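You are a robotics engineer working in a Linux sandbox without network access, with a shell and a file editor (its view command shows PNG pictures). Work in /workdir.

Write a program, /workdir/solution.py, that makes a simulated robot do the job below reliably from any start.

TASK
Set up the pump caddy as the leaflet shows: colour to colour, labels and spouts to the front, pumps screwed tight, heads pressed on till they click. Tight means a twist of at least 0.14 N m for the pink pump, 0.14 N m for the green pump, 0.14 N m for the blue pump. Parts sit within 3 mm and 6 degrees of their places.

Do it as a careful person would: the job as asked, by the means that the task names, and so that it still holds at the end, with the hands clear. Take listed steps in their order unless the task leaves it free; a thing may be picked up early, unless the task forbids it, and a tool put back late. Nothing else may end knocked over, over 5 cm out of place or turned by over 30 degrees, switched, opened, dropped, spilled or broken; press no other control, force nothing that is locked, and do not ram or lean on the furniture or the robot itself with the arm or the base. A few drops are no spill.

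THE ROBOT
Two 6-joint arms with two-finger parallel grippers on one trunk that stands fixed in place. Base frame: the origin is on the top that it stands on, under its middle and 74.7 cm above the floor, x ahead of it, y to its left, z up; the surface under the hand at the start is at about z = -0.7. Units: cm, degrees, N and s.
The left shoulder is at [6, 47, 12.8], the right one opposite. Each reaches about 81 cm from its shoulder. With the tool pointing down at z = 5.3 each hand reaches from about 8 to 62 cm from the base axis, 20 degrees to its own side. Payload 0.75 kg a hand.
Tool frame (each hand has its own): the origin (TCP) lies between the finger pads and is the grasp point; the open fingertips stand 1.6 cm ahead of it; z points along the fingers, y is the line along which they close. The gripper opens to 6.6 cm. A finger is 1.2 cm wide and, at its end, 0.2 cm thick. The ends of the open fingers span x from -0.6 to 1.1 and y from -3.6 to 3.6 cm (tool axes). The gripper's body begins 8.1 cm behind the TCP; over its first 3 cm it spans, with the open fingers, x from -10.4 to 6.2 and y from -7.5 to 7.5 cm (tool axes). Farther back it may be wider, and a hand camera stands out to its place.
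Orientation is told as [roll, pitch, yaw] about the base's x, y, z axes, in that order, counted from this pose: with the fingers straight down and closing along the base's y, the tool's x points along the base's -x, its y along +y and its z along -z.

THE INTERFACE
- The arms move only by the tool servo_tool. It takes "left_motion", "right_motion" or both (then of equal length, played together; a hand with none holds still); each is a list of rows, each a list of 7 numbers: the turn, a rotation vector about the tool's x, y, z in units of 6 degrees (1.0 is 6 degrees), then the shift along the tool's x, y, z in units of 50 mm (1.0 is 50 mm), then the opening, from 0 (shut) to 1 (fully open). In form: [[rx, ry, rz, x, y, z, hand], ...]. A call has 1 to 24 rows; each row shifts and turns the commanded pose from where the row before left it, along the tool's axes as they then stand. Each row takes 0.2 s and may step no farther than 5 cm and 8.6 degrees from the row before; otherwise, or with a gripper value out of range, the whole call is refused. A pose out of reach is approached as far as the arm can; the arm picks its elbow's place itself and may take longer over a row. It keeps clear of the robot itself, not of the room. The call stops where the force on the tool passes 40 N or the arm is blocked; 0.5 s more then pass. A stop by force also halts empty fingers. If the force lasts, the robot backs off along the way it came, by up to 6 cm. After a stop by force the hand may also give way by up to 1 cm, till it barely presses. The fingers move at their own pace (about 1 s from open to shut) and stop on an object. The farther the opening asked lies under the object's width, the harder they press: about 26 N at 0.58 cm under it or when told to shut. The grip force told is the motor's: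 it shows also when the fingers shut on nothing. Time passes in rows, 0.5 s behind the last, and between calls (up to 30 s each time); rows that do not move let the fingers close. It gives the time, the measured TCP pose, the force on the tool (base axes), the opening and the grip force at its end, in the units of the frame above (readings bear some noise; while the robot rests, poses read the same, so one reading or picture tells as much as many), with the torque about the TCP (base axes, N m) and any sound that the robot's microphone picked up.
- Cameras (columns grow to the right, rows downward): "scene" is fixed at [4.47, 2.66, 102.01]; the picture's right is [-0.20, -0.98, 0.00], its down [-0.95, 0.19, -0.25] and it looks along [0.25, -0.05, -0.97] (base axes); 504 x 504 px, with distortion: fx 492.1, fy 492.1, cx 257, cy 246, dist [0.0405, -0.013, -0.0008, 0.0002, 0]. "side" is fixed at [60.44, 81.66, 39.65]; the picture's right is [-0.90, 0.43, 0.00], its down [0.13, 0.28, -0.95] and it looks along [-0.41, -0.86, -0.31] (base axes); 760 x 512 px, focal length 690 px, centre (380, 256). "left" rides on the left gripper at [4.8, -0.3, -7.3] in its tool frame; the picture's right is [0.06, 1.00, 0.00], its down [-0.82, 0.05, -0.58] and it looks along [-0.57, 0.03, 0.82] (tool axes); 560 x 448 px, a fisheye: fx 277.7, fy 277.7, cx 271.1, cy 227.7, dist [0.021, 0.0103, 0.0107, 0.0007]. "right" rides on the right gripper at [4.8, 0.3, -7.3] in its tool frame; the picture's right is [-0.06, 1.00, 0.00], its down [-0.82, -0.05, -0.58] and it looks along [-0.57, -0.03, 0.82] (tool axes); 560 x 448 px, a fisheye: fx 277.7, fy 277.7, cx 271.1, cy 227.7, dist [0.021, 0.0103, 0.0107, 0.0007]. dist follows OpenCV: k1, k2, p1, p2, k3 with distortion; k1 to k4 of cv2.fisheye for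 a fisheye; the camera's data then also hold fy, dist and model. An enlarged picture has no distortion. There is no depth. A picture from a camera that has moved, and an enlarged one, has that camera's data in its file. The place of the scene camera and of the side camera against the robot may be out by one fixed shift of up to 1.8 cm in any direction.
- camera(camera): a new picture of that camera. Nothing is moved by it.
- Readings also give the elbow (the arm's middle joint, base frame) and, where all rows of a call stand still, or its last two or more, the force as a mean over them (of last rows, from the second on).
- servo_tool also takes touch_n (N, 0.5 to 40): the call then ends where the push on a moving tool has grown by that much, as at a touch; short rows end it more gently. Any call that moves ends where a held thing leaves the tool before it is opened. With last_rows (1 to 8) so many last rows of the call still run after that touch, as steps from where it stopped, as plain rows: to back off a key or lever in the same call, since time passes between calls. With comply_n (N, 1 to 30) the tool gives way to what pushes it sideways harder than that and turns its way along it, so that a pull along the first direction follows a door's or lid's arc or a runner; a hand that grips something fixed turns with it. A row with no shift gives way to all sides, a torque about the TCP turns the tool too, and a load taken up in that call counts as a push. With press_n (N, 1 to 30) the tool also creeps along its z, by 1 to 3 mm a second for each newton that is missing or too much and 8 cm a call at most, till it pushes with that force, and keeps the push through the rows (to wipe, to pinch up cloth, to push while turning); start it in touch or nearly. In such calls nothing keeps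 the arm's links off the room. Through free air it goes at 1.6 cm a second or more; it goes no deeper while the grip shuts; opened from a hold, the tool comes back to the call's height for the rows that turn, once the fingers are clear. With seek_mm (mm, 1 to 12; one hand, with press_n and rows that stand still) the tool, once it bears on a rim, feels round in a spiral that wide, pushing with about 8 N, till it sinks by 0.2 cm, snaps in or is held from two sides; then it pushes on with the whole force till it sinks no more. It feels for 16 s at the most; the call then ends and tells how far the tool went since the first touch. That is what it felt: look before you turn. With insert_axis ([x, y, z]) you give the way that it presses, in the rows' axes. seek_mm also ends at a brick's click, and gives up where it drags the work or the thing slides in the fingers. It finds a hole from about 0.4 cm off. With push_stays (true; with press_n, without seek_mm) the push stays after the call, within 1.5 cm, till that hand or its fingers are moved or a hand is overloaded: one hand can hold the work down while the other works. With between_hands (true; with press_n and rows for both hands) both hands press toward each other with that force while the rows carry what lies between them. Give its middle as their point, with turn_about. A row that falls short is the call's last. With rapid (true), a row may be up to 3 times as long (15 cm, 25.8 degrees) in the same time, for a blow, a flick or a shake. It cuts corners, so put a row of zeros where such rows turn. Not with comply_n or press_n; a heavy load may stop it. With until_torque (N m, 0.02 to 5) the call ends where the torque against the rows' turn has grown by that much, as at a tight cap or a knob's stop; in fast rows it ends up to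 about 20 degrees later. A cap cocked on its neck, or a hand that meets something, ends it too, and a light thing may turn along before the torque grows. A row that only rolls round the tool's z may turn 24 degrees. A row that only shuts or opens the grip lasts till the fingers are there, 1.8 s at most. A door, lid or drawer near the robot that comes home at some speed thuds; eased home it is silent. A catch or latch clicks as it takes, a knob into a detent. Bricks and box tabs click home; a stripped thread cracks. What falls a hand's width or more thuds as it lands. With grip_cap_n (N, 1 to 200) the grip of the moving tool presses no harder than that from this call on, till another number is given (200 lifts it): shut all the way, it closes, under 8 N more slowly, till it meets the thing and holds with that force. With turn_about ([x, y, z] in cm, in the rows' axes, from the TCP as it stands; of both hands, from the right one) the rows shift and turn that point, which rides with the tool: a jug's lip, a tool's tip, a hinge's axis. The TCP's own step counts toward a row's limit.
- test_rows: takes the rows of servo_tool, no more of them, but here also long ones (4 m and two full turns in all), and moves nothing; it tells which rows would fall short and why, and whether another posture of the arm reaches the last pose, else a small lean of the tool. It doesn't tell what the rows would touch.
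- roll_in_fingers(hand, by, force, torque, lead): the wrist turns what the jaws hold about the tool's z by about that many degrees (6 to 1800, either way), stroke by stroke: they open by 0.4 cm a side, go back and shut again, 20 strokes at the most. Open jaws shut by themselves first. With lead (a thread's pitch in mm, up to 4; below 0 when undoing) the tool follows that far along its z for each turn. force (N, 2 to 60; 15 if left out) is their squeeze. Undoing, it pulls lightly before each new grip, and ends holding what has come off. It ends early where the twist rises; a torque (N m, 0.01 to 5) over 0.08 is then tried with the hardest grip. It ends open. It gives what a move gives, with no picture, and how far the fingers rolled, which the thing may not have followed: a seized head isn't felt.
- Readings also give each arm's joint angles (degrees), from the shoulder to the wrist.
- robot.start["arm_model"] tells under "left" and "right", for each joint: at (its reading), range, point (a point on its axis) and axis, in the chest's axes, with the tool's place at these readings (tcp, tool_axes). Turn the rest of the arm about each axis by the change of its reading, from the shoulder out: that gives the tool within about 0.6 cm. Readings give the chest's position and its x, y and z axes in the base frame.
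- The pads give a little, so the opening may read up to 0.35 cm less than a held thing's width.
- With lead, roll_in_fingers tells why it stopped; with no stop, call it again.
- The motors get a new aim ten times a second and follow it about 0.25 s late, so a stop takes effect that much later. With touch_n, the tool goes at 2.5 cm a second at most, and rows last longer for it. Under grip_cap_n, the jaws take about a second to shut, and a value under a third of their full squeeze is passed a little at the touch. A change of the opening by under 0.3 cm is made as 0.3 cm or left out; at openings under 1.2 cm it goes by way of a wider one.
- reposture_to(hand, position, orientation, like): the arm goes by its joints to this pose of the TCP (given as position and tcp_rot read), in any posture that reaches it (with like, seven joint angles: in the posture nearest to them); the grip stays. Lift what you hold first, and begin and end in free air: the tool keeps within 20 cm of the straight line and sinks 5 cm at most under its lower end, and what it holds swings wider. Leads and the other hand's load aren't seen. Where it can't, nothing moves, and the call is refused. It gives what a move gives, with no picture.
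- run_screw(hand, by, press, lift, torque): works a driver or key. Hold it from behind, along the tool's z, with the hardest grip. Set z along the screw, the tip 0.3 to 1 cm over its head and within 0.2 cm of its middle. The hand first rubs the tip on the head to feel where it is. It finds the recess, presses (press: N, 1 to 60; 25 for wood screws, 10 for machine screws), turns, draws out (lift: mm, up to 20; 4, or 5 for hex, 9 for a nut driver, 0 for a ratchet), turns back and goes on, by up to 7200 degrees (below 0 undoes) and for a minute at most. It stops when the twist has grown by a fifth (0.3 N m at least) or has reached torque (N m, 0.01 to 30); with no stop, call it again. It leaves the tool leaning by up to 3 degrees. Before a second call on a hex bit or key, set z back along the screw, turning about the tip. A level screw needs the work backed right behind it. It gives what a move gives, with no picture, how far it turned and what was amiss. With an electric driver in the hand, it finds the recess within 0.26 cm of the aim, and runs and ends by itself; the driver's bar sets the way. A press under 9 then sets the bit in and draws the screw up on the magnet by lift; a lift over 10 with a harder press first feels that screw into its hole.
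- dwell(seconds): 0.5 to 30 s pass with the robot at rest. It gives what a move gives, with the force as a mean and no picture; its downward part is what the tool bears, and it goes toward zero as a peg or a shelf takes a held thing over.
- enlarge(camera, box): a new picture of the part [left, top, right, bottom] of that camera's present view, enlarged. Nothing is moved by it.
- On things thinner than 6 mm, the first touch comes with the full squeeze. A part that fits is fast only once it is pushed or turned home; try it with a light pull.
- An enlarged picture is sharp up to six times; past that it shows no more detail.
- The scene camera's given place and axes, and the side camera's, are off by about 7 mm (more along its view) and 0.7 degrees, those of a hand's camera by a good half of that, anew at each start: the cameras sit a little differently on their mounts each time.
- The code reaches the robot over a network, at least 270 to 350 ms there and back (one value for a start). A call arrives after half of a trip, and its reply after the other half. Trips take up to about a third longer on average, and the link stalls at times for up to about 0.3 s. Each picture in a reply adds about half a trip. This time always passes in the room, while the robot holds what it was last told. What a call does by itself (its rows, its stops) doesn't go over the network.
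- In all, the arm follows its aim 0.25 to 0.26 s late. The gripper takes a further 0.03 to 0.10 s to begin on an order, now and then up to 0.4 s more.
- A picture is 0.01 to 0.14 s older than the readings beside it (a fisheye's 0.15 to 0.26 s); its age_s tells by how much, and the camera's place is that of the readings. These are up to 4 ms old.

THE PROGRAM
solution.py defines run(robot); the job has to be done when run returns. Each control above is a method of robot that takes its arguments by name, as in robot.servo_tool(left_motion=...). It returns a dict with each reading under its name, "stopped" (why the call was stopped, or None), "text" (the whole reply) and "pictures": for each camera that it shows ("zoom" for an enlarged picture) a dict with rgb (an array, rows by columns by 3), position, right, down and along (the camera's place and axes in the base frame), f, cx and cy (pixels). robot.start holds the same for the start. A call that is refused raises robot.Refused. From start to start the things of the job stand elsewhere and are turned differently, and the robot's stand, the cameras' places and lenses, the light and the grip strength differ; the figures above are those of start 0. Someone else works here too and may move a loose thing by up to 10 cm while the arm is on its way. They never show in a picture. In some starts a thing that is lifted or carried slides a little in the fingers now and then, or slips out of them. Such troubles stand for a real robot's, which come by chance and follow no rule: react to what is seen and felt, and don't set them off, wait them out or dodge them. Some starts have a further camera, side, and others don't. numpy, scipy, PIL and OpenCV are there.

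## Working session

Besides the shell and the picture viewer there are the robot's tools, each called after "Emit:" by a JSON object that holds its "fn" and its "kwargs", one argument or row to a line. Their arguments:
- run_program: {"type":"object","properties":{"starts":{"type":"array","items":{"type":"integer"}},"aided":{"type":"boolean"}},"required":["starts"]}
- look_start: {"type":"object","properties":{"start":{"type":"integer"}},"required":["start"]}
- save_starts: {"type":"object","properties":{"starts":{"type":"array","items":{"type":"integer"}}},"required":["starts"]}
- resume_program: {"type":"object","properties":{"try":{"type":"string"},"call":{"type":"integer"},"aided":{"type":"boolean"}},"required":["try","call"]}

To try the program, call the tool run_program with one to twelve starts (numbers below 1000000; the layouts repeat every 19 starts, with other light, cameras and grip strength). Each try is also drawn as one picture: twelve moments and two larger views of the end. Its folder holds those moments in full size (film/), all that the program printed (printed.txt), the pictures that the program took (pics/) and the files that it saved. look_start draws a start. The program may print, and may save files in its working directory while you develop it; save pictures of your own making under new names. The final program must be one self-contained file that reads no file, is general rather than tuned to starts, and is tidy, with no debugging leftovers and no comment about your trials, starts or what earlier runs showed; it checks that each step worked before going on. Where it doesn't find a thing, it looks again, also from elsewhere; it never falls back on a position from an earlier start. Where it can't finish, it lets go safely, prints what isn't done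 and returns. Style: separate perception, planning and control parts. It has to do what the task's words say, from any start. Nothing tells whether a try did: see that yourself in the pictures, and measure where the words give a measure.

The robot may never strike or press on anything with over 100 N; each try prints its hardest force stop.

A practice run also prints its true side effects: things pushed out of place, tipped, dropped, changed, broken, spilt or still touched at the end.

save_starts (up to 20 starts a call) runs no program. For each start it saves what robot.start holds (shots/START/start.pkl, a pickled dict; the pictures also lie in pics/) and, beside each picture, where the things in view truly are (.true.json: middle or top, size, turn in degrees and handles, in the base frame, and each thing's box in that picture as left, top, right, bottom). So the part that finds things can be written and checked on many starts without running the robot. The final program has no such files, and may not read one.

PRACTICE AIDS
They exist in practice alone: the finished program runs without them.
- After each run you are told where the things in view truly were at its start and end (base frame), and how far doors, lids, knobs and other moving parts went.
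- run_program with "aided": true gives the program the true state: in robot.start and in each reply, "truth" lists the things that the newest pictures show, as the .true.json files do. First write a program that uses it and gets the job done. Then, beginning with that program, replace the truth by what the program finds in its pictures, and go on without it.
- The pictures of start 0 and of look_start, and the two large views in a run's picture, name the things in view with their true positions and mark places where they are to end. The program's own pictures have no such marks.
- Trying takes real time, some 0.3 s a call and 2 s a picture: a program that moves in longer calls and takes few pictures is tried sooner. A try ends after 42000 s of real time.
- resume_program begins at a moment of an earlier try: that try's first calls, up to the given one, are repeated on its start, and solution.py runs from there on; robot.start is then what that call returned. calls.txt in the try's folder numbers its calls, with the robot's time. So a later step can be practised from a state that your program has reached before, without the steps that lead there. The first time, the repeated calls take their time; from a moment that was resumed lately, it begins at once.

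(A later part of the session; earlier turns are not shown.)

```bash
cd /workdir && ls src dev bak runs | head -150 && wc -l src/*
```

```text
bak:
solution_025.py
src_016
src_017
src_021
src_023
src_024
src_025pre

dev:
an1.py
an2.py
build.py
calib.pkl
cam0.py
cl.py
col.py
drift.py
drop.py
drop2.py
dv.py
e1.py
e10.py
e11.py
e12.py
e2.py
e3.py
e4.py
e5.py
e6.py
e7.py
e8.py
e9.py
ed.py
exp_calib.py
exp_job.py
exp_park.py
exp_settle.py
exp_shapes.py
exp_sync.py
final.py
fr.py
jl.py
kin0.py
kv.py
lg.sh
lib0.py
pf.py
plan_test.py
rec.py
rl.py
route_test.py
rp.py
scenes.pkl
scenes2.pkl
shapefit.py
sheet.py
t1.py
t10.py
t11.py
t12.py
t13.py
t14.py
t15.py
t16.py
t17.py
t18.py
t19.py
t2.py
t20.py
t21.py
t22.py
t23.py
t24.py
t25.py
t26.py
t27.py
t28.py
t29.py
t3.py
t30.py
t31.py
t32.py
t33.py
t34.py
t35.py
t36.py
t4.py
t40.py
t5.py
t6.py
t7.py
t8.py
t9.py
tw.py

runs:
002_start1
003_start1
004_start0
005_start17
005_start36
006_start2
007_start0
007_start1
007_start10
007_start11
007_start2
007_start3
007_start4
007_start5
007_start6
007_start7
007_start8
007_start9
008_start0
009_start0
009_start4
010_start0
010_start4
011_start11
011_start8
012_start13
012_start2
013_start13
013_start2
014_start13
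015_start0
015_start13
015_start2
015_start4
016_start0
016_start13
016_start17
016_start2
016_start4
017_start39
017_start41
017_start42
017_start43
017_start44
017_start45
017_start47
017_start48
017_start50
017_start52
017_start53
017_start54
018_start48
019_start48
    34 src/00_head.py
   173 src/10_geometry.py
   225 src/20_models.py
   351 src/25_parts.py
   291 src/30_vision.py
   161 src/32_search.py
    84 src/35_calib.py
   314 src/40_sight.py
   301 src/50_planning.py
   248 src/60_control.py
   515 src/70_task.py
  2697 total
```

```bash
cd /workdir && cat src/70_task.py
```

```text
# ======================================================================================
# The job: getting about and looking
# ======================================================================================

class Station:
    """The arms and the cameras at the work place."""

    SEARCH_POINTS = ((0, 0), (18, 4), (-18, 4), (0, 14), (0, -13), (-34, 6), (33, 4), (20, -12), (-20, -12))

    def __init__(self, robot):
        self.robot = robot
        self.arms = [Arm(robot, side) for side in SIDES]
        self.scene = SceneCamera(robot)
        self.world, self.eyes = None, {}

    def go(self, arm, goal, margin=2.0):
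        """Brings an arm to a posture, with the other arm out of the way."""
        if goal is None:
            raise Trouble(f"the {arm.side} arm cannot reach there")
        for other in self.arms:
            if other is not arm and goal is not PARKED:
                self.park(other)
        route = plan_route(arm, self.world, goal, margin)
        if route is None:
            raise Trouble(f"the {arm.side} arm has no free way")
        arm.travel(route)
        arm.correction = np.eye(4)

    def park(self, *arms):
        for arm in arms:
            if not is_parked(arm):
                self.go(arm, PARKED)
                arm.forget_aim()  # a stop of the other arm changes this one's aim too

    def survey(self):
        self.park(*self.arms)
        self.scene.survey()

    def prepare(self):
        for arm in self.arms:
            arm.travel([PARKED])
        self.world = self.scene.find_caddy() or self.scene.find_caddy()
        if self.world is None:
            raise Trouble("the caddy is not to be seen")
        self.scene.survey()
        for arm in self.arms:
            arm.calibration = Calibration(arm.kinematics, self.world.base, arm.told_mount)
            self.eyes[arm] = HandCamera(self.robot, arm, self.world)
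            self.calibrate(arm)
            self.world.base = arm.calibration.base
        self.survey()

    def calibrate(self, arm):
        """Looks at the caddy from postures as unlike as may be, to learn how the arm's readings err."""
        eye, used, good = self.eyes[arm], [], 0
        while good < 6 and len(used) < 10:
            first = good == 0
            slopes, distance, margin = ((15, 30), 27, 3.9) if first else ((10, 28, 45, 60), 21, 2.5)
            views = plan_views([arm], self.world, CADDY_SIZE * Z, slopes, distance, margin)
            if not views:
                break
            view = max(views, key=lambda v: min([np.linalg.norm(v.posture - q) for q in used] + [90]) - 30 * v.cost)
            used.append(view.posture)
            self.go(arm, view.posture, margin - 0.4)
            picture = eye.shoot()
            if first:
                eye.fix_mount()
            if eye.first_fix() if first else eye.fix_hand():
                good += 1
                eye.white = picture.white if eye.white is None else eye.white
        log("calib", arm.calibration.values[:12], arm.calibration.values[12:18], arm.calibration.values[18:])
        if good < 2:
            raise Trouble(f"the {arm.side} hand's camera does not make out the caddy")

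    def look(self, arm):
        if arm.held and not arm.grips_load:
            raise Trouble(f"the {arm.held.name} has slipped from the fingers")
        self.eyes[arm].look()
        return self.eyes[arm]

    def look_round(self, target, slopes, distance, count, gain=lambda eye: 1.0):
        """Looks at a point from one place after another. Yields the camera that has looked."""
        taken = []
        while len(taken) < count:
            view = best_view(plan_views(self.arms, self.world, target, slopes, distance), gain, taken)
            if view is None:
                return
            taken.append(view)
            view.arm.opening = FULL_OPENING
            self.go(view.arm, view.posture)
            yield self.look(view.arm)

    def examine(self, part):
        """Looks at a part from close by until two views agree on how it lies. If none do, it is lost."""
        for eye in self.look_round(part.last_seen, (15, 35), 21, 3):
            found = eye.search(part)
            log("examine", part.name, None if found is None else (found[:3, 3], found[2, :3]))
            if found is not None:
                agreed = abs(apply(found, part.shape.vertices) - apply(part.pose, part.shape.vertices)).max() < 0.9
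                if not agreed:
                    part.lose()
                part.note(found)
                if isinstance(part, Bottle):
                    eye.read_label(part)
                if agreed:
                    return
        part.lose()

    def search(self, part):
        """Finds a part with the hand cameras: where it is thought to be, near its last place, all over the work top."""
        if part.seated:
            self.inspect([part])
        elif part.pose is not None:
            self.examine(part)
        points = sorted(self.SEARCH_POINTS, key=lambda point: np.linalg.norm(point - part.last_seen[:2]))
        for point, count in [(part.last_seen[:2], 3)] + [(point, 1) for point in points]:
            for eye in self.look_round(np.r_[point, 4], (20, 45), 23, count) if part.pose is None else ():
                found = eye.search(part)
                if found is not None:
                    part.note(found)
                    self.examine(part)
                if part.pose is not None:
                    break
        if part.pose is None:
            raise Trouble(f"the {part.name} is not to be found")

    def take_stock(self, part):
        """After a mishap with a part: looks whether the other things have stayed in their places, and finds it."""
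        self.survey()
        others = [other for other in self.world.parts
                  if other.seated and other.host is self.world.caddy and other is not part]
        if others:
            self.inspect(others)
        if part.host_in_place:
            self.search(part)

    def find_label(self, bottle):
        """Looks at the sides of a standing bottle until it is known which one bears the label."""
        for eye in self.look_round(apply(bottle.pose, LABEL_HEIGHT * Z), (40, 52, 64), 20, 5,
                                   lambda point: bottle.shows_to(point, self.world.things(bottle))):
            eye.sight(bottle, bottle.pose)
            eye.read_label(bottle)
            if bottle.label_known:
                return

    def inspect(self, parts):
        """Looks at parts in the caddy; at those that do not show well or do not seem right, from elsewhere too."""
        doubted, unseen = list(parts), set(parts)

        def shown(part, point):
            return part.shows_to(point, self.world.things(part))

        middle = np.mean([part.last_seen for part in parts], axis=0)
        for eye in self.look_round(middle, (28, 45), 22, 3, lambda point: sum(shown(part, point) for part in doubted)):
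            for part in list(doubted):
                found = eye.locate(part, part.pose, 0.15, 1.5)
                if found is not None:
                    part.note(found)
                    unseen.discard(part)
                    if isinstance(part, Bottle):
                        eye.read_label(part)
                    if part.done and shown(part, eye.picture.pose[:3, 3]) > 0.5:
                        doubted.remove(part)
                log("inspect", part.name, found is not None, part.done, part in doubted, None if found is None else (found[:3, 3], "%.1f" % (yaw_of(found) / DEG)))
            if not doubted:
                break
        for part in unseen:
            part.lose()


# ======================================================================================
# The job: handling the parts
# ======================================================================================

class Fitter:
    """Takes the parts to their seats and fastens them there."""

    NUDGES = 0.15 * np.array([[0, 0, 0], [0, 0, 0], X, -X, Y, -Y])  # where to aim, try by try, at an opening
    WOUND_BACK, WOUND_ON, WRIST_END = -150.0, 138.0, 164.0  # the wrist's roll in screwing, degrees
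    SHAKE = 14.0  # degrees by which the open hand rolls to and fro to come free of a part
    TWIST_RISE = 0.09  # N m
    TWIST_FREE, TWIST_TIGHT, TWIST_FULL = 0.12, 0.2, 0.25  # N m as read, with about 0.05 of the wrist's own friction
    CLICK_FORCES = (14, 18, 22, 26, 30, 35)  # N

    def __init__(self, station):
        self.station, self.arms, self.world = station, station.arms, station.world
        self.tried = collections.defaultdict(collections.Counter)  # for each part, how often each arm and grip was used
        self.setbacks = collections.Counter()  # how often each thing has gone wrong with each part

    # ---- taking and leaving

    def close_in(self, arm, part, grip, place):
        """Brings the open fingers round a resting part, looking on the way. Gives the part's pose."""
        arm.opening = opening_for(part, grip)
        self.station.go(arm, arm.solve(stand_off(arm, place @ grip.tool, part.approach)))
        place = self.station.look(arm).sight(part, place)
        arm.move(stand_off(arm, place @ grip.tool, part.approach - 1.5))
        place = self.station.look(arm).sight(part, place)
        lag = arm.push(backed(place @ grip.tool, 0.9))
        if lag > 0.7 or arm.push(place @ grip.tool) > max(0.45, lag + 0.3):
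            raise Trouble(f"the fingers met something on their way to the {part.name}")
        arm.settle(place @ grip.tool, shift=0.1, turn=1.0 * DEG, tries=3)
        return place

    def shut(self, arm, part, grip):
        arm.grip = grip
        arm.set_opening(0.0)
        log("gripped", part.name, arm.width, arm.reply[arm.side + "_grip_force"])
        if not arm.grips_load:
            raise Trouble(f"the fingers did not close on the {part.name}")

    def came_along(self, arm, part, tool):
        """Looks whether a part has moved with the hand since the tool was in that pose."""
        eye = self.station.look(arm)
        along = arm.tool @ inverse(tool) @ part.pose
        found = eye.locate(part, along)
        log("along?", part.name, None if found is None else (found - along)[:3, 3])
        return found is not None and np.linalg.norm((found - along)[:3, 3]) < 0.7

    def lift_off(self, arm, height):
        """Lifts the load, unless it lifts its bottle too. Tells whether it came free."""
        part, tool = arm.held, arm.tool
        if isinstance(part.host, Part) and part.over_seat(arm.load):
            arm.move(shifted(tool, 1.6 * Z))
            if self.came_along(arm, part.hosts[-2], tool):
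                arm.push(tool)
                part.caught = True
                return False
        arm.move(shifted(tool, Z * height))
        return True

    def take(self, part, leg):
        arm = leg.arm
        place = self.close_in(arm, part, leg.grip, leg.start)
        self.shut(arm, part, leg.grip)
        arm.held, arm.hold, part.seated = part, inverse(arm.tool) @ place, False
        self.station.look(arm)
        if not self.lift_off(arm, part.lift(place)):
            raise Trouble(f"the {part.name} holds on to its bottle")

    def draw_back(self, arm, part):
        """Draws the open hand back from a part, and makes sure that the part does not come along on a finger."""
        tool = arm.tool
        clear = stand_off(arm, tool, part.approach)
        for shake in (part.clings, True, True):
            for way in (1, -1) if shake else ():
                arm.roll(way * math.copysign(self.SHAKE, self.WOUND_ON - arm.solve(tool) @ arm.kinematics.roll))
            arm.move(blend(tool, clear, 1.6 / part.approach))
            if not self.came_along(arm, part, tool):
                break
            log("CLINGS", part.name)
            arm.push(tool)
        arm.move(clear)

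    def let_go(self, arm):
        """Opens the fingers, draws back and looks how the part has come to rest."""
        part = arm.held
        arm.relax()
        part.pose, arm.held = arm.load, None
        arm.set_opening(opening_for(part, arm.grip))
        self.draw_back(arm, part)
        self.station.look(arm).sight(part, part.pose)

    @staticmethod
    def over(arm, end, height):
        """The tool's pose that holds the load so high over a pose."""
        return shifted(end, Z * height) @ inverse(arm.hold)

    def hover(self, arm, end, height, leading=0.0):
        """Holds the load right over its goal, most exactly at the height `leading` on its axis."""
        target = self.over(arm, end, height)
        arm.move(target)
        reach = np.linalg.norm(arm.held.shape.vertices[:, :2], axis=1).max()
        arm.settle(target, apply(arm.hold, Z * leading), turn=np.array([0.7 * DEG, 0.7 * DEG, 0.04 / reach]))

    def set_down(self, arm, end):
        """Leaves the load in a resting pose."""
        lift = arm.held.lift(end)
        self.station.go(arm, arm.solve(self.over(arm, end, lift + 0.8)))
        self.station.look(arm)
        self.hover(arm, end, lift - 0.8)
        for height in (0.5, 0.0, -0.4, -0.8):
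            if arm.push(self.over(arm, end, height)) > 0.25 + max(height, 0):
                break
        self.let_go(arm)

    # ---- putting in

    @staticmethod
    def bear_down(arm, target, force, point):
        """Presses the load down and listens for a head's click. Tells why the arm stopped, if it did."""
        stopped = arm.press(target, force, point)
        if arm.clicked and isinstance(arm.held, Head):
            arm.held.fastened = arm.held.caught = True
        return stopped

    def sink(self, arm, end, height):
        """Lowers the load to a height over its goal, pressing if it sticks. Tells whether it got there."""
        target = self.over(arm, end, height)
        arm.push(target)
        for share in (0.4, 1.0):
            if arm.tool[2, 3] - target[2, 3] > 0.15 + 0.15 * share:
                self.bear_down(arm, target, share * arm.held.seating_force, apply(arm.hold, arm.held.middle))
        log("sunk to", arm.load[:3, 3] - end[:3, 3], "of %.2f" % height)
        return arm.held.caught or arm.tool[2, 3] - target[2, 3] < 0.33

    def enter(self, arm, end, gate):
        """Brings the load into the opening that it meets at this height. Gives the pose of the seat as found."""
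        part = arm.held
        leading = part.shape.vertices[:, 2].min() + part.gates[0] - gate
        for tries, nudge in enumerate(self.NUDGES):
            if tries and not self.lift_off(arm, 1.0):
                return end
            goal = shifted(end, nudge)
            arm.move(self.over(arm, goal, gate + 1.0))
            self.station.look(arm)
            self.hover(arm, goal, gate + 0.35, leading)
            if self.sink(arm, goal, gate - part.lead_in):
                return goal
        raise Trouble(f"the {part.name} does not go in")

    def insert(self, arm, end):
        """Puts the load in its seat."""
        part = arm.held
        turn, above = inverse(part.seat) @ end, self.over(arm, end, part.lift(end))
        if isinstance(part, Head):  # from right above, it would hide the stem
            above = shifted(above, 4 * above[:3, 1] * np.sign(above[:3, 1] @ (arm.shoulder - above[:3, 3])))
        self.station.go(arm, arm.solve(above))
        eye = self.station.look(arm)
        if eye.misses_caddy:
            raise Trouble("the caddy is not where it was")
        if isinstance(part.host, Part):
            found = eye.locate(part.host, part.host.pose, 0.1, 1.0)
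            if found is not None:
                offset = np.clip((found - part.host.pose)[:3, 3], -0.2, 0.2)
                part.host.pose = shifted(part.host.pose, offset * [1, 1, 0])
        end = part.seat @ turn
        for gate in part.gates:
            goal = self.enter(arm, end, gate)
        if isinstance(part, Head) and not arm.grip.lean:  # leaning, the wrist is too soft to press straight
            self.click(arm, goal)
        else:
            self.sink(arm, goal, part.proud - 0.1)
        self.let_go(arm)
        log("inserted", part.name, part.seated, part.fastened, part.pose[:3, 3])
        if not part.seated:
            raise Trouble(f"the {part.name} does not sit right")

    # ---- fastening

    def click(self, arm, end):
        """Presses the held head ever harder until it is heard to click."""
        home = self.over(arm, end, 0.0)
        for force in self.CLICK_FORCES:
            too_deep = arm.tool[2, 3] < home[2, 3] - 0.45
            if arm.held.fastened or too_deep or self.bear_down(arm, home, force, arm.hold[:3, 3]):
                return

    def press_on(self, head):
        """Grips a head on its stem from above, turns its spout to the front and presses it home."""
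        arm, grip = plan_on_seat(self.arms, self.world, head, head.pressing_grips)
        place = self.close_in(arm, head, grip, head.pose)
        self.shut(arm, head, grip)
        arm.held, arm.hold = head, inverse(arm.tool) @ place
        arm.push(self.over(arm, head.seat, head.height_over_seat))
        self.click(arm, head.seat)
        self.let_go(arm)
        head.fastened = head.caught = head.fastened or head.seated and head.height_over_seat < 0.12

    def stroke(self, arm, snug):
        """Turns the gripped collar on until it is tight or the wrist is at its end. Gives the greatest twist."""
        if not snug:
            arm.press(arm.tool, 2.5, np.zeros(3))
            stopped = arm.roll(self.WOUND_ON - arm.rolled, 12.0, until_torque=self.TWIST_RISE)
            log("stroke to %.0f twist %.2f" % (arm.rolled, arm.twist), arm.tool[:3, 3], arm.reply[arm.side + "_contact_force"], arm.width)
            if not stopped and arm.twist < self.TWIST_FREE:
                return arm.twist
        start, width, twists = arm.tool[:3, 3], arm.width, [0.0]
        while len(twists) < 12 and max(twists) < self.TWIST_FULL and arm.rolled < self.WRIST_END:
            arm.roll(4.0)
            twists.append(arm.twist)
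            log("  slice %.0f twist %.2f" % (arm.rolled, arm.twist), arm.tool[:3, 3] - start, arm.reply[arm.side + "_contact_force"], arm.width)
            slipping = np.linalg.norm(arm.tool[:3, 3] - start) > 0.25 or arm.width < width - 0.06
            if slipping or len(twists) > 4 and max(twists) < self.TWIST_FREE:
                break
        return max(twists)

    def tighten(self, pump):
        """Screws a pump down until it holds the twist in two grips running and its collar is at the shoulder."""
        arm, grip = plan_on_seat(self.arms, self.world, pump, pump.twisting_grips, self.WOUND_BACK)
        place = self.close_in(arm, pump, grip, pump.pose)
        yaw, held_twist = yaw_of(place), False
        for _ in range(12):
            begin = arm.rolled
            self.shut(arm, pump, grip)
            pump.twist = self.stroke(arm, held_twist)
            tight, turned = pump.twist >= self.TWIST_TIGHT, arm.rolled - begin
            arm.relax()
            arm.set_opening(opening_for(pump, grip))
            arm.roll(-turned)
            arm.reposture(arm.q)
            place = level_pose(*self.station.look(arm).sight(pump, place)[:3, 3], yaw)
            log("STROKE turned %.0f tight %s height %.2f" % (turned, tight, pump.height_over_seat), place[:3, 3], truth_of(pump))
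            pump.caught = pump.height_over_seat < pump.proud + 0.2
            pump.fastened = tight and held_twist and turned < 40 and pump.height_over_seat < 0.3
            if pump.fastened or not pump.seated:
                break
            held_twist = tight
            arm.settle(place @ grip.tool, shift=0.08, turn=np.array([0.7, 0.7, 5]) * DEG, tries=4)
        self.draw_back(arm, pump)

    # ---- one part from where it lies to done

    def advance(self, part):
        """Does the next thing that the part needs."""
        if isinstance(part, Bottle) and part.upright and not part.label_known:
            self.station.find_label(part)
        if not (part.seated or part.caught):
            leg = GripPlanner(self.arms, self.world, part).plan(self.tried[part])
            log("LEG", part.name, leg.arm.side, "lean", leg.grip.lean, "at", leg.grip.point, "cost %.2f" % leg.cost, leg.final, leg.end[:3, 3])
            self.tried[part][leg.arm, leg.grip] += 1
            self.take(part, leg)
            (self.insert if leg.final else self.set_down)(leg.arm, leg.end)
        if (part.seated or part.caught) and not part.done:
            (self.tighten if isinstance(part, Pump) else self.press_on)(part)

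    def free_hand(self, arm):
        """After a mishap: puts back what the hand still holds, and draws the hand clear."""
        part = arm.held
        if part and arm.grips_load and not part.caught:
            with contextlib.suppress(Trouble):
                height = part.lift(arm.load) - (arm.load - part.seat)[2, 3] if part.over_seat(arm.load) else 0.0
                if height <= 0 or self.lift_off(arm, height):
                    self.set_down(arm, part.pose)
        if arm.held:
            if arm.grips_load and not part.caught:
                self.lower_to_rest(arm)
            part.pose, arm.held = arm.load, None
            if not part.caught:
                part.lose()
        if not is_parked(arm):
            arm.relax()
            arm.set_opening(min(arm.width + 1.0, FULL_OPENING))
            for target in (backed(arm.tool, 4), backed(arm.tool, 2), shifted(arm.tool, 2 * Z)):
                with contextlib.suppress(Trouble):
                    arm.move(target)
                    break

    @staticmethod
    def lower_to_rest(arm):
        """Lowers the load onto whatever is under it."""
        with contextlib.suppress(Trouble):
            while apply(arm.load, arm.held.shape.vertices)[:, 2].min() > -BOARD_THICKNESS:
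                if arm.push(shifted(arm.tool, -Z)) > 0.7:
                    break

    def install(self, part, attempts=10):
        """Works on a part until it is done, or the same thing has gone wrong again and again."""
        unsure = False
        for _ in range(attempts):
            try:
                if unsure or part.pose is None:
                    self.station.take_stock(part)
                if part.host_in_place and not part.done:
                    self.advance(part)
                if part.done or not part.host_in_place:
                    return
                unsure = False
            except Trouble as trouble:
                print(f"Setback: {trouble}.")
                log("TROUBLE", part.name, trouble)
                for arm in self.arms:
                    self.free_hand(arm)
                self.setbacks[part, str(trouble)] += 1
                if self.setbacks[part, str(trouble)] > 2:
                    return
                unsure = True


def assemble(station):
    """Takes the leaflet's steps in their order, and goes on only when a step has worked."""
    fitter, steps = Fitter(station), station.world.steps
    rounds = [0] * len(steps)
    while True:
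        step = next((k for k, parts in enumerate(steps) if not all(part.done for part in parts)), None)
        if step is None or rounds[step] == 3:
            return
        rounds[step] += 1
        for part in far_seats_first(steps[step]):
            if not part.done:
                fitter.install(part)
        if all(part.done for part in steps[step]):
            station.inspect(steps[step])


def report(world):
    left = [part.name for part in world.parts if not part.done] if world else ["everything"]
    if left:
        print(f"Not done: {', '.join(left)}.")
    else:
        twists = ", ".join(f"{pump.colour} {pump.twist:.2f}" for pump in world.pumps)
        print(f"The pump caddy is set up. Twist read on the pumps: {twists} N m.")


def run(robot):
    station = Station(robot)
    try:
        station.prepare()
        assemble(station)
        station.park(*station.arms)
    except Trouble as trouble:
        print(f"Stopped: {trouble}.")
    report(station.world)
```

```bash
cd /workdir && cat src/25_parts.py
```

```text
class Space:
    """Tells how near points come to a set of things."""

    def __init__(self, things):
        placed = [(solid, thing.pose) for thing in things for solid in thing.shape.solids]
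        self.middles = np.array([apply(T, solid.middle) for solid, T in placed])
        self.radii = np.array([solid.radius for solid, _ in placed])
        self.normals = [solid.normals @ T[:3, :3].T for solid, T in placed]
        self.offsets = [solid.offsets + normals @ T[:3, 3] for (solid, T), normals in zip(placed, self.normals)]

    def clearance(self, points, limit=4.0):
        bounds = cdist(self.middles, points) - self.radii[:, None]
        for k in np.flatnonzero(bounds.min(1) < limit):
            near = points[bounds[k] < limit]
            if len(near):
                limit = min(limit, (near @ self.normals[k].T - self.offsets[k]).max(1).min())
        return limit


class Grip:
    """A way to hold a part: `tool` is the tool's pose in the part's frame."""

    def __init__(self, point, closing_deg, lean_deg, pad, width, cost=0.0):
        """The pad point (in the tool's frame) lies on the part's point; the fingers lean about their closing line."""
        closing = rot(Z * closing_deg * DEG) @ Y
        along = rot(closing * lean_deg * DEG) @ -Z
        R = np.c_[np.cross(closing, along), closing, along]
        self.tool, self.point = pose(R, point - R @ pad), np.asarray(point, float)
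        self.lean, self.width = lean_deg, width
        self.cost = cost + (lean_deg / 35) ** 2 * (1.0 if lean_deg < 0 else 1.5)


class Part(Thing):
    """One of the things to be put together. `pose` is None until it has been found."""

    kind = None
    FULL_TURN = 2 * math.pi
    period = FULL_TURN  # turned about its own axis by this, its outline is the same; 0 if round
    turns = (0.0,)  # turns about its own axis that make no difference to the job
    ups = (Z,)  # which of its own directions mostly point up when it lies loose
    flanks = ()  # which ones may point up when it is laid down on the way to being set upright
    mass = 0.02  # kg
    spare = 1.6  # how much wider than the part the fingers open to take it
    approach = 5.0  # the straight stretch along the fingers before a grip and after letting go
    gates = ()  # the heights over its seat at which it has to find its way into an opening, the highest first
    lead_in = 0.65  # how far it is lowered past a gate to tell that it is in
    proud = 0.0  # how high over its seat it stands until it is screwed or pressed home
    clings = False  # whether it is apt to stay on a finger that has let go of it
    play = 0.12  # how far from where its seat is thought to be it can sit
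    seating_force = 6.0  # N
    grips = ()

    def __init__(self, colour, shape, seat, host):
        super().__init__(f"{colour} {self.kind}" if colour else self.kind, shape, None)
        self.colour = colour
        self.own_seat, self.host = seat, host  # its place in the frame of the thing that takes it
        self.guest = None  # the part that it takes in turn
        self.seated = False  # whether the last look showed it in its seat
        self.caught = False  # whether a thread or a catch holds it there
        self.fastened = not self.proud
        self.last_seen = np.zeros(3)
        self.body = [s for s in shape.solids if s.edge == colour or not colour]
        corners = np.vstack([s.vertices for s in self.body])
        self.middle = (corners.min(0) + corners.max(0)) / 2

    @property
    def seat(self):
        return self.host.pose @ self.own_seat

    @property
    def hosts(self):
        """The things that bear it, from its own host down to the caddy."""
        return [self.host] + (self.host.hosts if isinstance(self.host, Part) else [])

    @property
    def upright(self):
        return tilt_of(self.pose) < 25 * DEG

    @property
    def all_ups(self):
        """Directions of its own, evenly spread, that stand for all the ways in which it can lie askew."""
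        return [rot(Z * turn) @ rot(X * tilt) @ Z for tilt in np.linspace(0, math.pi, 9)
                for count in [max(1, round(2.5 * self.period * math.sin(tilt)))]
                for turn in np.linspace(0, self.period, count, endpoint=False)]

    @property
    def host_in_place(self):
        return all(host.seated for host in self.hosts[:-1])

    @property
    def ready_to_seat(self):
        return True

    @property
    def done(self):
        return self.seated and self.fastened and self.faces_front

    @property
    def faces_front(self):
        yaw = yaw_of(inverse(self.seat) @ self.pose)
        return not self.period or min(abs(wrap(yaw - turn)) for turn in self.turns) < 4.5 * DEG

    @property
    def turned_to_fit(self):
        return self.faces_front

    def steady(self, place):
        """Whether it can stay in this pose without leaning on something."""
        return True

    def shows_to(self, eye, others):
        """How well a camera there would see whether it sits right, from 0 to 1."""
        return 1.0

    def over_seat(self, place, within=1.5):
        return self.host_in_place and place is not None and np.linalg.norm(place[:2, 3] - self.seat[:2, 3]) < within

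    def note(self, place):
        """Takes in a measured pose. In its seat the part stands upright, within its play."""
        self.pose, self.last_seen = place, apply(place, self.middle)
        self.seated = (self.over_seat(place, 0.2 + self.play) and self.ready_to_seat and self.turned_to_fit
                       and tilt_of(place) < 5 * DEG and -0.4 < self.height_over_seat < 0.3 + 1.3 * self.proud)
        if self.seated:
            least, most = [-self.play, -self.play, 0], [self.play, self.play, 2 * self.proud]
            offset = np.clip((place - self.seat)[:3, 3], least, most)
            self.pose = level_pose(*self.seat[:3, 3] + offset, yaw_of(place))
        elif not self.over_seat(place):
            self.caught, self.fastened = False, not self.proud

    @property
    def height_over_seat(self):
        """Of its highest point."""
        return apply(self.pose, self.shape.vertices)[:, 2].max() - apply(self.seat, self.shape.vertices)[:, 2].max()

    def lose(self):
        if self.pose is not None:
            self.last_seen = apply(self.pose, self.middle)
        self.pose, self.seated = None, False

    def resting(self, up, yaw, x, y, ground):
        """The pose in which it rests on the ground with its middle over (x, y)."""
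        R = rot(Z * yaw) @ rot_between(up, Z)
        middle = R @ self.middle
        return pose(R, [x - middle[0], y - middle[1], ground - (self.shape.vertices @ R[2]).min()])

    def rests(self):
        """Which of its own directions may point up when it is put down on the way, the preferred one first."""
        return [Z] + ([] if self.upright else sorted(self.flanks, key=lambda up: -up @ self.pose[2, :3])[:2])

    def lift(self, place):
        """How far it is to be drawn straight up from this pose."""
        return 2.0 + (self.gates[0] if self.over_seat(place) else 0.0)


class Trough(Part):
    kind, period, turns, gates = "trough", math.pi, (0.0, math.pi), (CADDY_SIZE[2] - SLOT_FLOOR,)
    grips = [Grip([x, 0, TROUGH_SIZE[2]], 0, lean, [0.3, 0, 1.0], TROUGH_SIZE[1], abs(x + 2.5) / 5)
             for x in (-2.5, 0.0, 2.5) for lean in (0, -15, -30, -45, 15, 30)]

    def __init__(self, caddy):
        super().__init__(None, trough_shape(), level_pose(0, SLOT_Y, SLOT_FLOOR), caddy)

    def steady(self, place):
        return abs(place[2, :3]).max() > math.cos(16 * DEG)


class Bottle(Part):
    kind, period, ups, gates = "bottle", math.pi / 2, (Z, Y), (CADDY_SIZE[2] - POCKET_FLOOR,)
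    flanks, mass, approach, seating_force = (X, Y, -X, -Y), 0.2, 6.5, 10.0
    grips = [Grip([0, 0, height], closing, lean, [0.2, 0, FINGERTIP - depth], BOTTLE_WIDTH, cost)
             for height, depth, cost, leans in ((7.4, 1.0, 0.0, (0, -15, -30, -45, 15, 30)),
                                                (5.8, 0.4, 0.5, (-45, -60, -75, 45, 60)),
                                                (4.8, 0.5, 0.0, (-90, 90)),
                                                (2.8, 0.4, 1.0, (-90, 90, -115, 115)),
                                                (5.5, -0.4, 2.0, (-60, -90, 60, 90)),
                                                (4.5, -1.35, 6.0, (-90, 90)))
             for closing in (0, 90, 180, 270) for lean in leans]

    def __init__(self, colour, caddy, x):
        super().__init__(colour, bottle_shape(colour), level_pose(x, POCKET_Y, POCKET_FLOOR), caddy)
        self.forget_label()

    @property
    def ready_to_seat(self):
        return self.label_known

    def shows_to(self, eye, others):
        """Counts the sides that may bear the label."""
        sides = [0] if self.label_known else np.flatnonzero(self.sides >= min(0, self.sides.max()))
        normals = np.array([self.pose[:3, :3] @ rot(Z * side * math.pi / 2) @ -Y for side in sides])
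        points = apply(self.pose, LABEL_HEIGHT * Z) + normals * BOTTLE_WIDTH / 2
        return (ramp((unit(eye - points) * normals).sum(1), 0.3, 0.5) * ~hidden(eye, points, others)).sum()

    def note(self, place):
        super().note(place)
        self.reshape()

    def lose(self):
        super().lose()
        self.forget_label()

    def reshape(self):
        """Out of its seat, its shape includes the parts that are fast on it."""
        fast = [] if self.seated or self.guest is None else [self.guest.caught, self.guest.guest.caught]
        self.shape = bottle_shape(self.colour, self.label_known, sum(fast))

    def forget_label(self):
        self.label_known = False
        self.sides = np.zeros(4)  # for each side, from the front round to the right: above 0 a label, below 0 plain
        self.reshape()

    def note_sides(self, verdicts):
        """Takes in what a picture showed of its sides, and turns the pose's front to the label once that is sure."""
        self.sides = self.sides + verdicts
        best, second = np.argsort(-self.sides, kind="stable")[:2]
        self.label_known = self.sides[best] > max(0, self.sides[second]) or self.sides[best] == 0 > self.sides[second]
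        if self.label_known:
            self.pose, self.sides = self.pose @ pose(rot(Z * best * math.pi / 2)), np.roll(self.sides, -best)
        self.note(self.pose)


class Pump(Part):
    kind, period, turns, ups = "pump", 0.0, np.arange(24) * 15 * DEG, (Z, unit([0, 1, 0.17]))
    gates = (TUBE_LENGTH + BOTTLE_HEIGHT - COLLAR_SEAT, BOTTLE_HEIGHT - COLLAR_SEAT)
    flanks, lead_in, proud, play, clings = ups[1:], 0.52, 0.75, 0.25, True
    grips = [Grip([0, 0, 1.15 if lean else 1.0], 0, lean, [0.25 if lean else 0.0, 0, 1.0], 2 * COLLAR_RADIUS)
             for lean in (0, -15, -30, -45, -60, -85, 15, 30, 45, 60, 85)]
    twisting_grips = [Grip([0, 0, 1.0], closing, 0, [0, 0, 1.0], 2 * COLLAR_RADIUS) for closing in range(0, 360, 10)]

    def __init__(self, colour, bottle):
        super().__init__(colour, pump_shape(colour), level_pose(0, 0, COLLAR_SEAT), bottle)
        bottle.guest = self
        self.twist = 0.0  # N m, as read when it was last turned

    def resting(self, up, yaw, x, y, ground):
        """Upright, it hangs in the rack."""
        return level_pose(x, y, RACK_HEIGHT, yaw) if up[2] == 1 else super().resting(up, yaw, x, y, ground)

    def rests(self):
        return super().rests()[1:]

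    def lift(self, place):
        return super().lift(place) if self.over_seat(place) or tilt_of(place) > 25 * DEG else TUBE_LENGTH + 1.5


class Head(Part):
    kind, gates, spare, approach = "head", (STEM_TOP - HEAD_SEAT,), 1.2, 4.5
    lead_in, proud, play, seating_force = 0.47, 0.4, 0.25, 10.0
    grips = [Grip([0, 0, 1.75], side + off, lean, [0.2, 0, 0.8], 2 * HEAD_RADIUS, (off / 40) ** 2)
             for side in (90, 270) for off in (0, -18, 18, -35, 35) for lean in (0, -15, -30, -45, 15, 30, 45)]
    pressing_grips = [Grip([0, 0, 1.75], side + off, lean, [0.2, 0, 0.8], 2 * HEAD_RADIUS,
                           cost + (off / 40) ** 2 + abs(lean) / 3)
                      for side, cost in ((90, 0.4), (270, 0.0))
                      for off in (0, -18, 18, -35, 35) for lean in (0, -8, 8, -15, 15)]

    def __init__(self, colour, pump):
        super().__init__(colour, head_shape(colour), level_pose(0, 0, HEAD_SEAT), pump)
        pump.guest = self

    @property
    def seat(self):
        """The spout points to the caddy's front, however the pump is turned."""
        return pose(self.hosts[-1].pose[:3, :3], apply(self.host.pose, self.own_seat[:3, 3]))

    @property
    def turned_to_fit(self):
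        return True

    def turn_told_by(self, points):
        return (points[:, 1] < -2.0).sum() >= 7

    def shows_to(self, eye, others):
        """The spout does not stand out against a thing of its own colour."""
        spout = apply(self.pose, box_corners((-0.7, 0.7), (-2.5, -3.4, -SPOUT_REACH), (1.75,)))
        return 1.0 - hidden(eye, spout, others, colour=self.colour).mean()


def ground_level(x, y):
    """The height of the work top."""
    return 0.0 if y > BOARD_FRONT and x < BOARD_END else -BOARD_THICKNESS


def in_work_area(x, y):
    return abs(x) < 52 and -34 < y < LEAFLET_FOOT


class World:
    """What is known about the work place. `base` is the pose of the robot's base frame in it."""

    def __init__(self, order, base):
        self.base = base
        self.caddy = Thing("caddy", caddy_shape(order), np.eye(4))
        self.leaflet = Thing("leaflet", leaflet_shape(), np.eye(4))
        self.top = Thing("top", WORK_TOP, np.eye(4))
        self.rack = None
        self.trough = Trough(self.caddy)
        self.bottles = [Bottle(colour, self.caddy, k * POCKET_PITCH) for colour, k in zip(order, (-1, 0, 1))]
        self.pumps = [Pump(bottle.colour, bottle) for bottle in self.bottles]
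        self.heads = [Head(pump.colour, pump) for pump in self.pumps]
        self.steps = [[self.trough], self.bottles, self.pumps, self.heads]
        self.parts = sum(self.steps, [])

    def add_rack(self):
        """The rack stands under the pumps that hang in it."""
        points = np.array([p.pose[:2, 3] for p in self.pumps if p.pose is not None and p.upright and not p.seated])
        if len(points) > 1:
            a, b = max(itertools.combinations(points, 2), key=lambda ends: np.linalg.norm(ends[0] - ends[1]))
            place = level_pose(*(a + b) / 2, 0, heading(b - a) - math.pi / 2)
            self.rack = Thing("rack", rack_shape(), place)

    def move_caddy(self, place):
        for part in [part for part in self.parts if part.over_seat(part.pose)]:
            part.pose = place @ inverse(self.caddy.pose) @ part.pose
            part.last_seen = apply(part.pose, part.middle)
        self.caddy.pose = place

    def things(self, *without):
        """The things on the work top whose poses are known; a bottle out of its seat stands for what is fast on it."""
        parts = [part for part in self.parts if part.pose is not None and (part.host_in_place or not part.caught)]
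        return [t for t in (self.caddy, self.leaflet, self.rack, *parts) if t is not None and t not in without]

    def obstacles(self, *without):
        fixtures = [self.top, Thing("next", NEXT_STATION, np.eye(4)), Thing("stands", ROBOT_STANDS, self.base)]
        return self.things(*without) + [t for t in fixtures if t not in without]

    def surface(self, x, y):
        """The height of the caddy or else of the work top."""
        on_caddy = np.all(abs(apply(inverse(self.caddy.pose), [x, y, 0])) < CADDY_SIZE / 2)
        return CADDY_SIZE[2] if on_caddy else ground_level(x, y)

    def in_caddy_body(self, points, depth=0.7):
        """Which points lie that deep in the caddy itself, not in one of its hollows."""
        x, y, z = apply(inverse(self.caddy.pose), points).T

        def within(middle_x, middle_y, size, grown):
            return (abs(x - middle_x) < size[0] / 2 + grown) & (abs(y - middle_y) < size[1] / 2 + grown)

        pockets = np.any([within(k * POCKET_PITCH, POCKET_Y, [POCKET_WIDTH] * 2, depth) for k in (-1, 0, 1)], axis=0)
        surface = np.select([pockets, within(0, SLOT_Y, SLOT_SIZE, depth)], [POCKET_FLOOR, SLOT_FLOOR], CADDY_SIZE[2])
        return within(0, 0, CADDY_SIZE, -depth) & (z < surface - depth)

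    def bears(self, part, place):
        """Whether a part can rest in a pose: not sunk into the top or the caddy, and steady or leaning on something."""
        points = apply(place, part.shape.skin)
        lowest, grounds = points[:, 2].min(), [ground_level(x, y) for x, y, _ in points]
        if lowest < min(grounds) - 0.5 or self.in_caddy_body(points).any():
            return False
        return (lowest < max(grounds) + 0.6 and part.steady(place)
                or Space(self.obstacles(part, self.top)).clearance(points) < 0.5)
```

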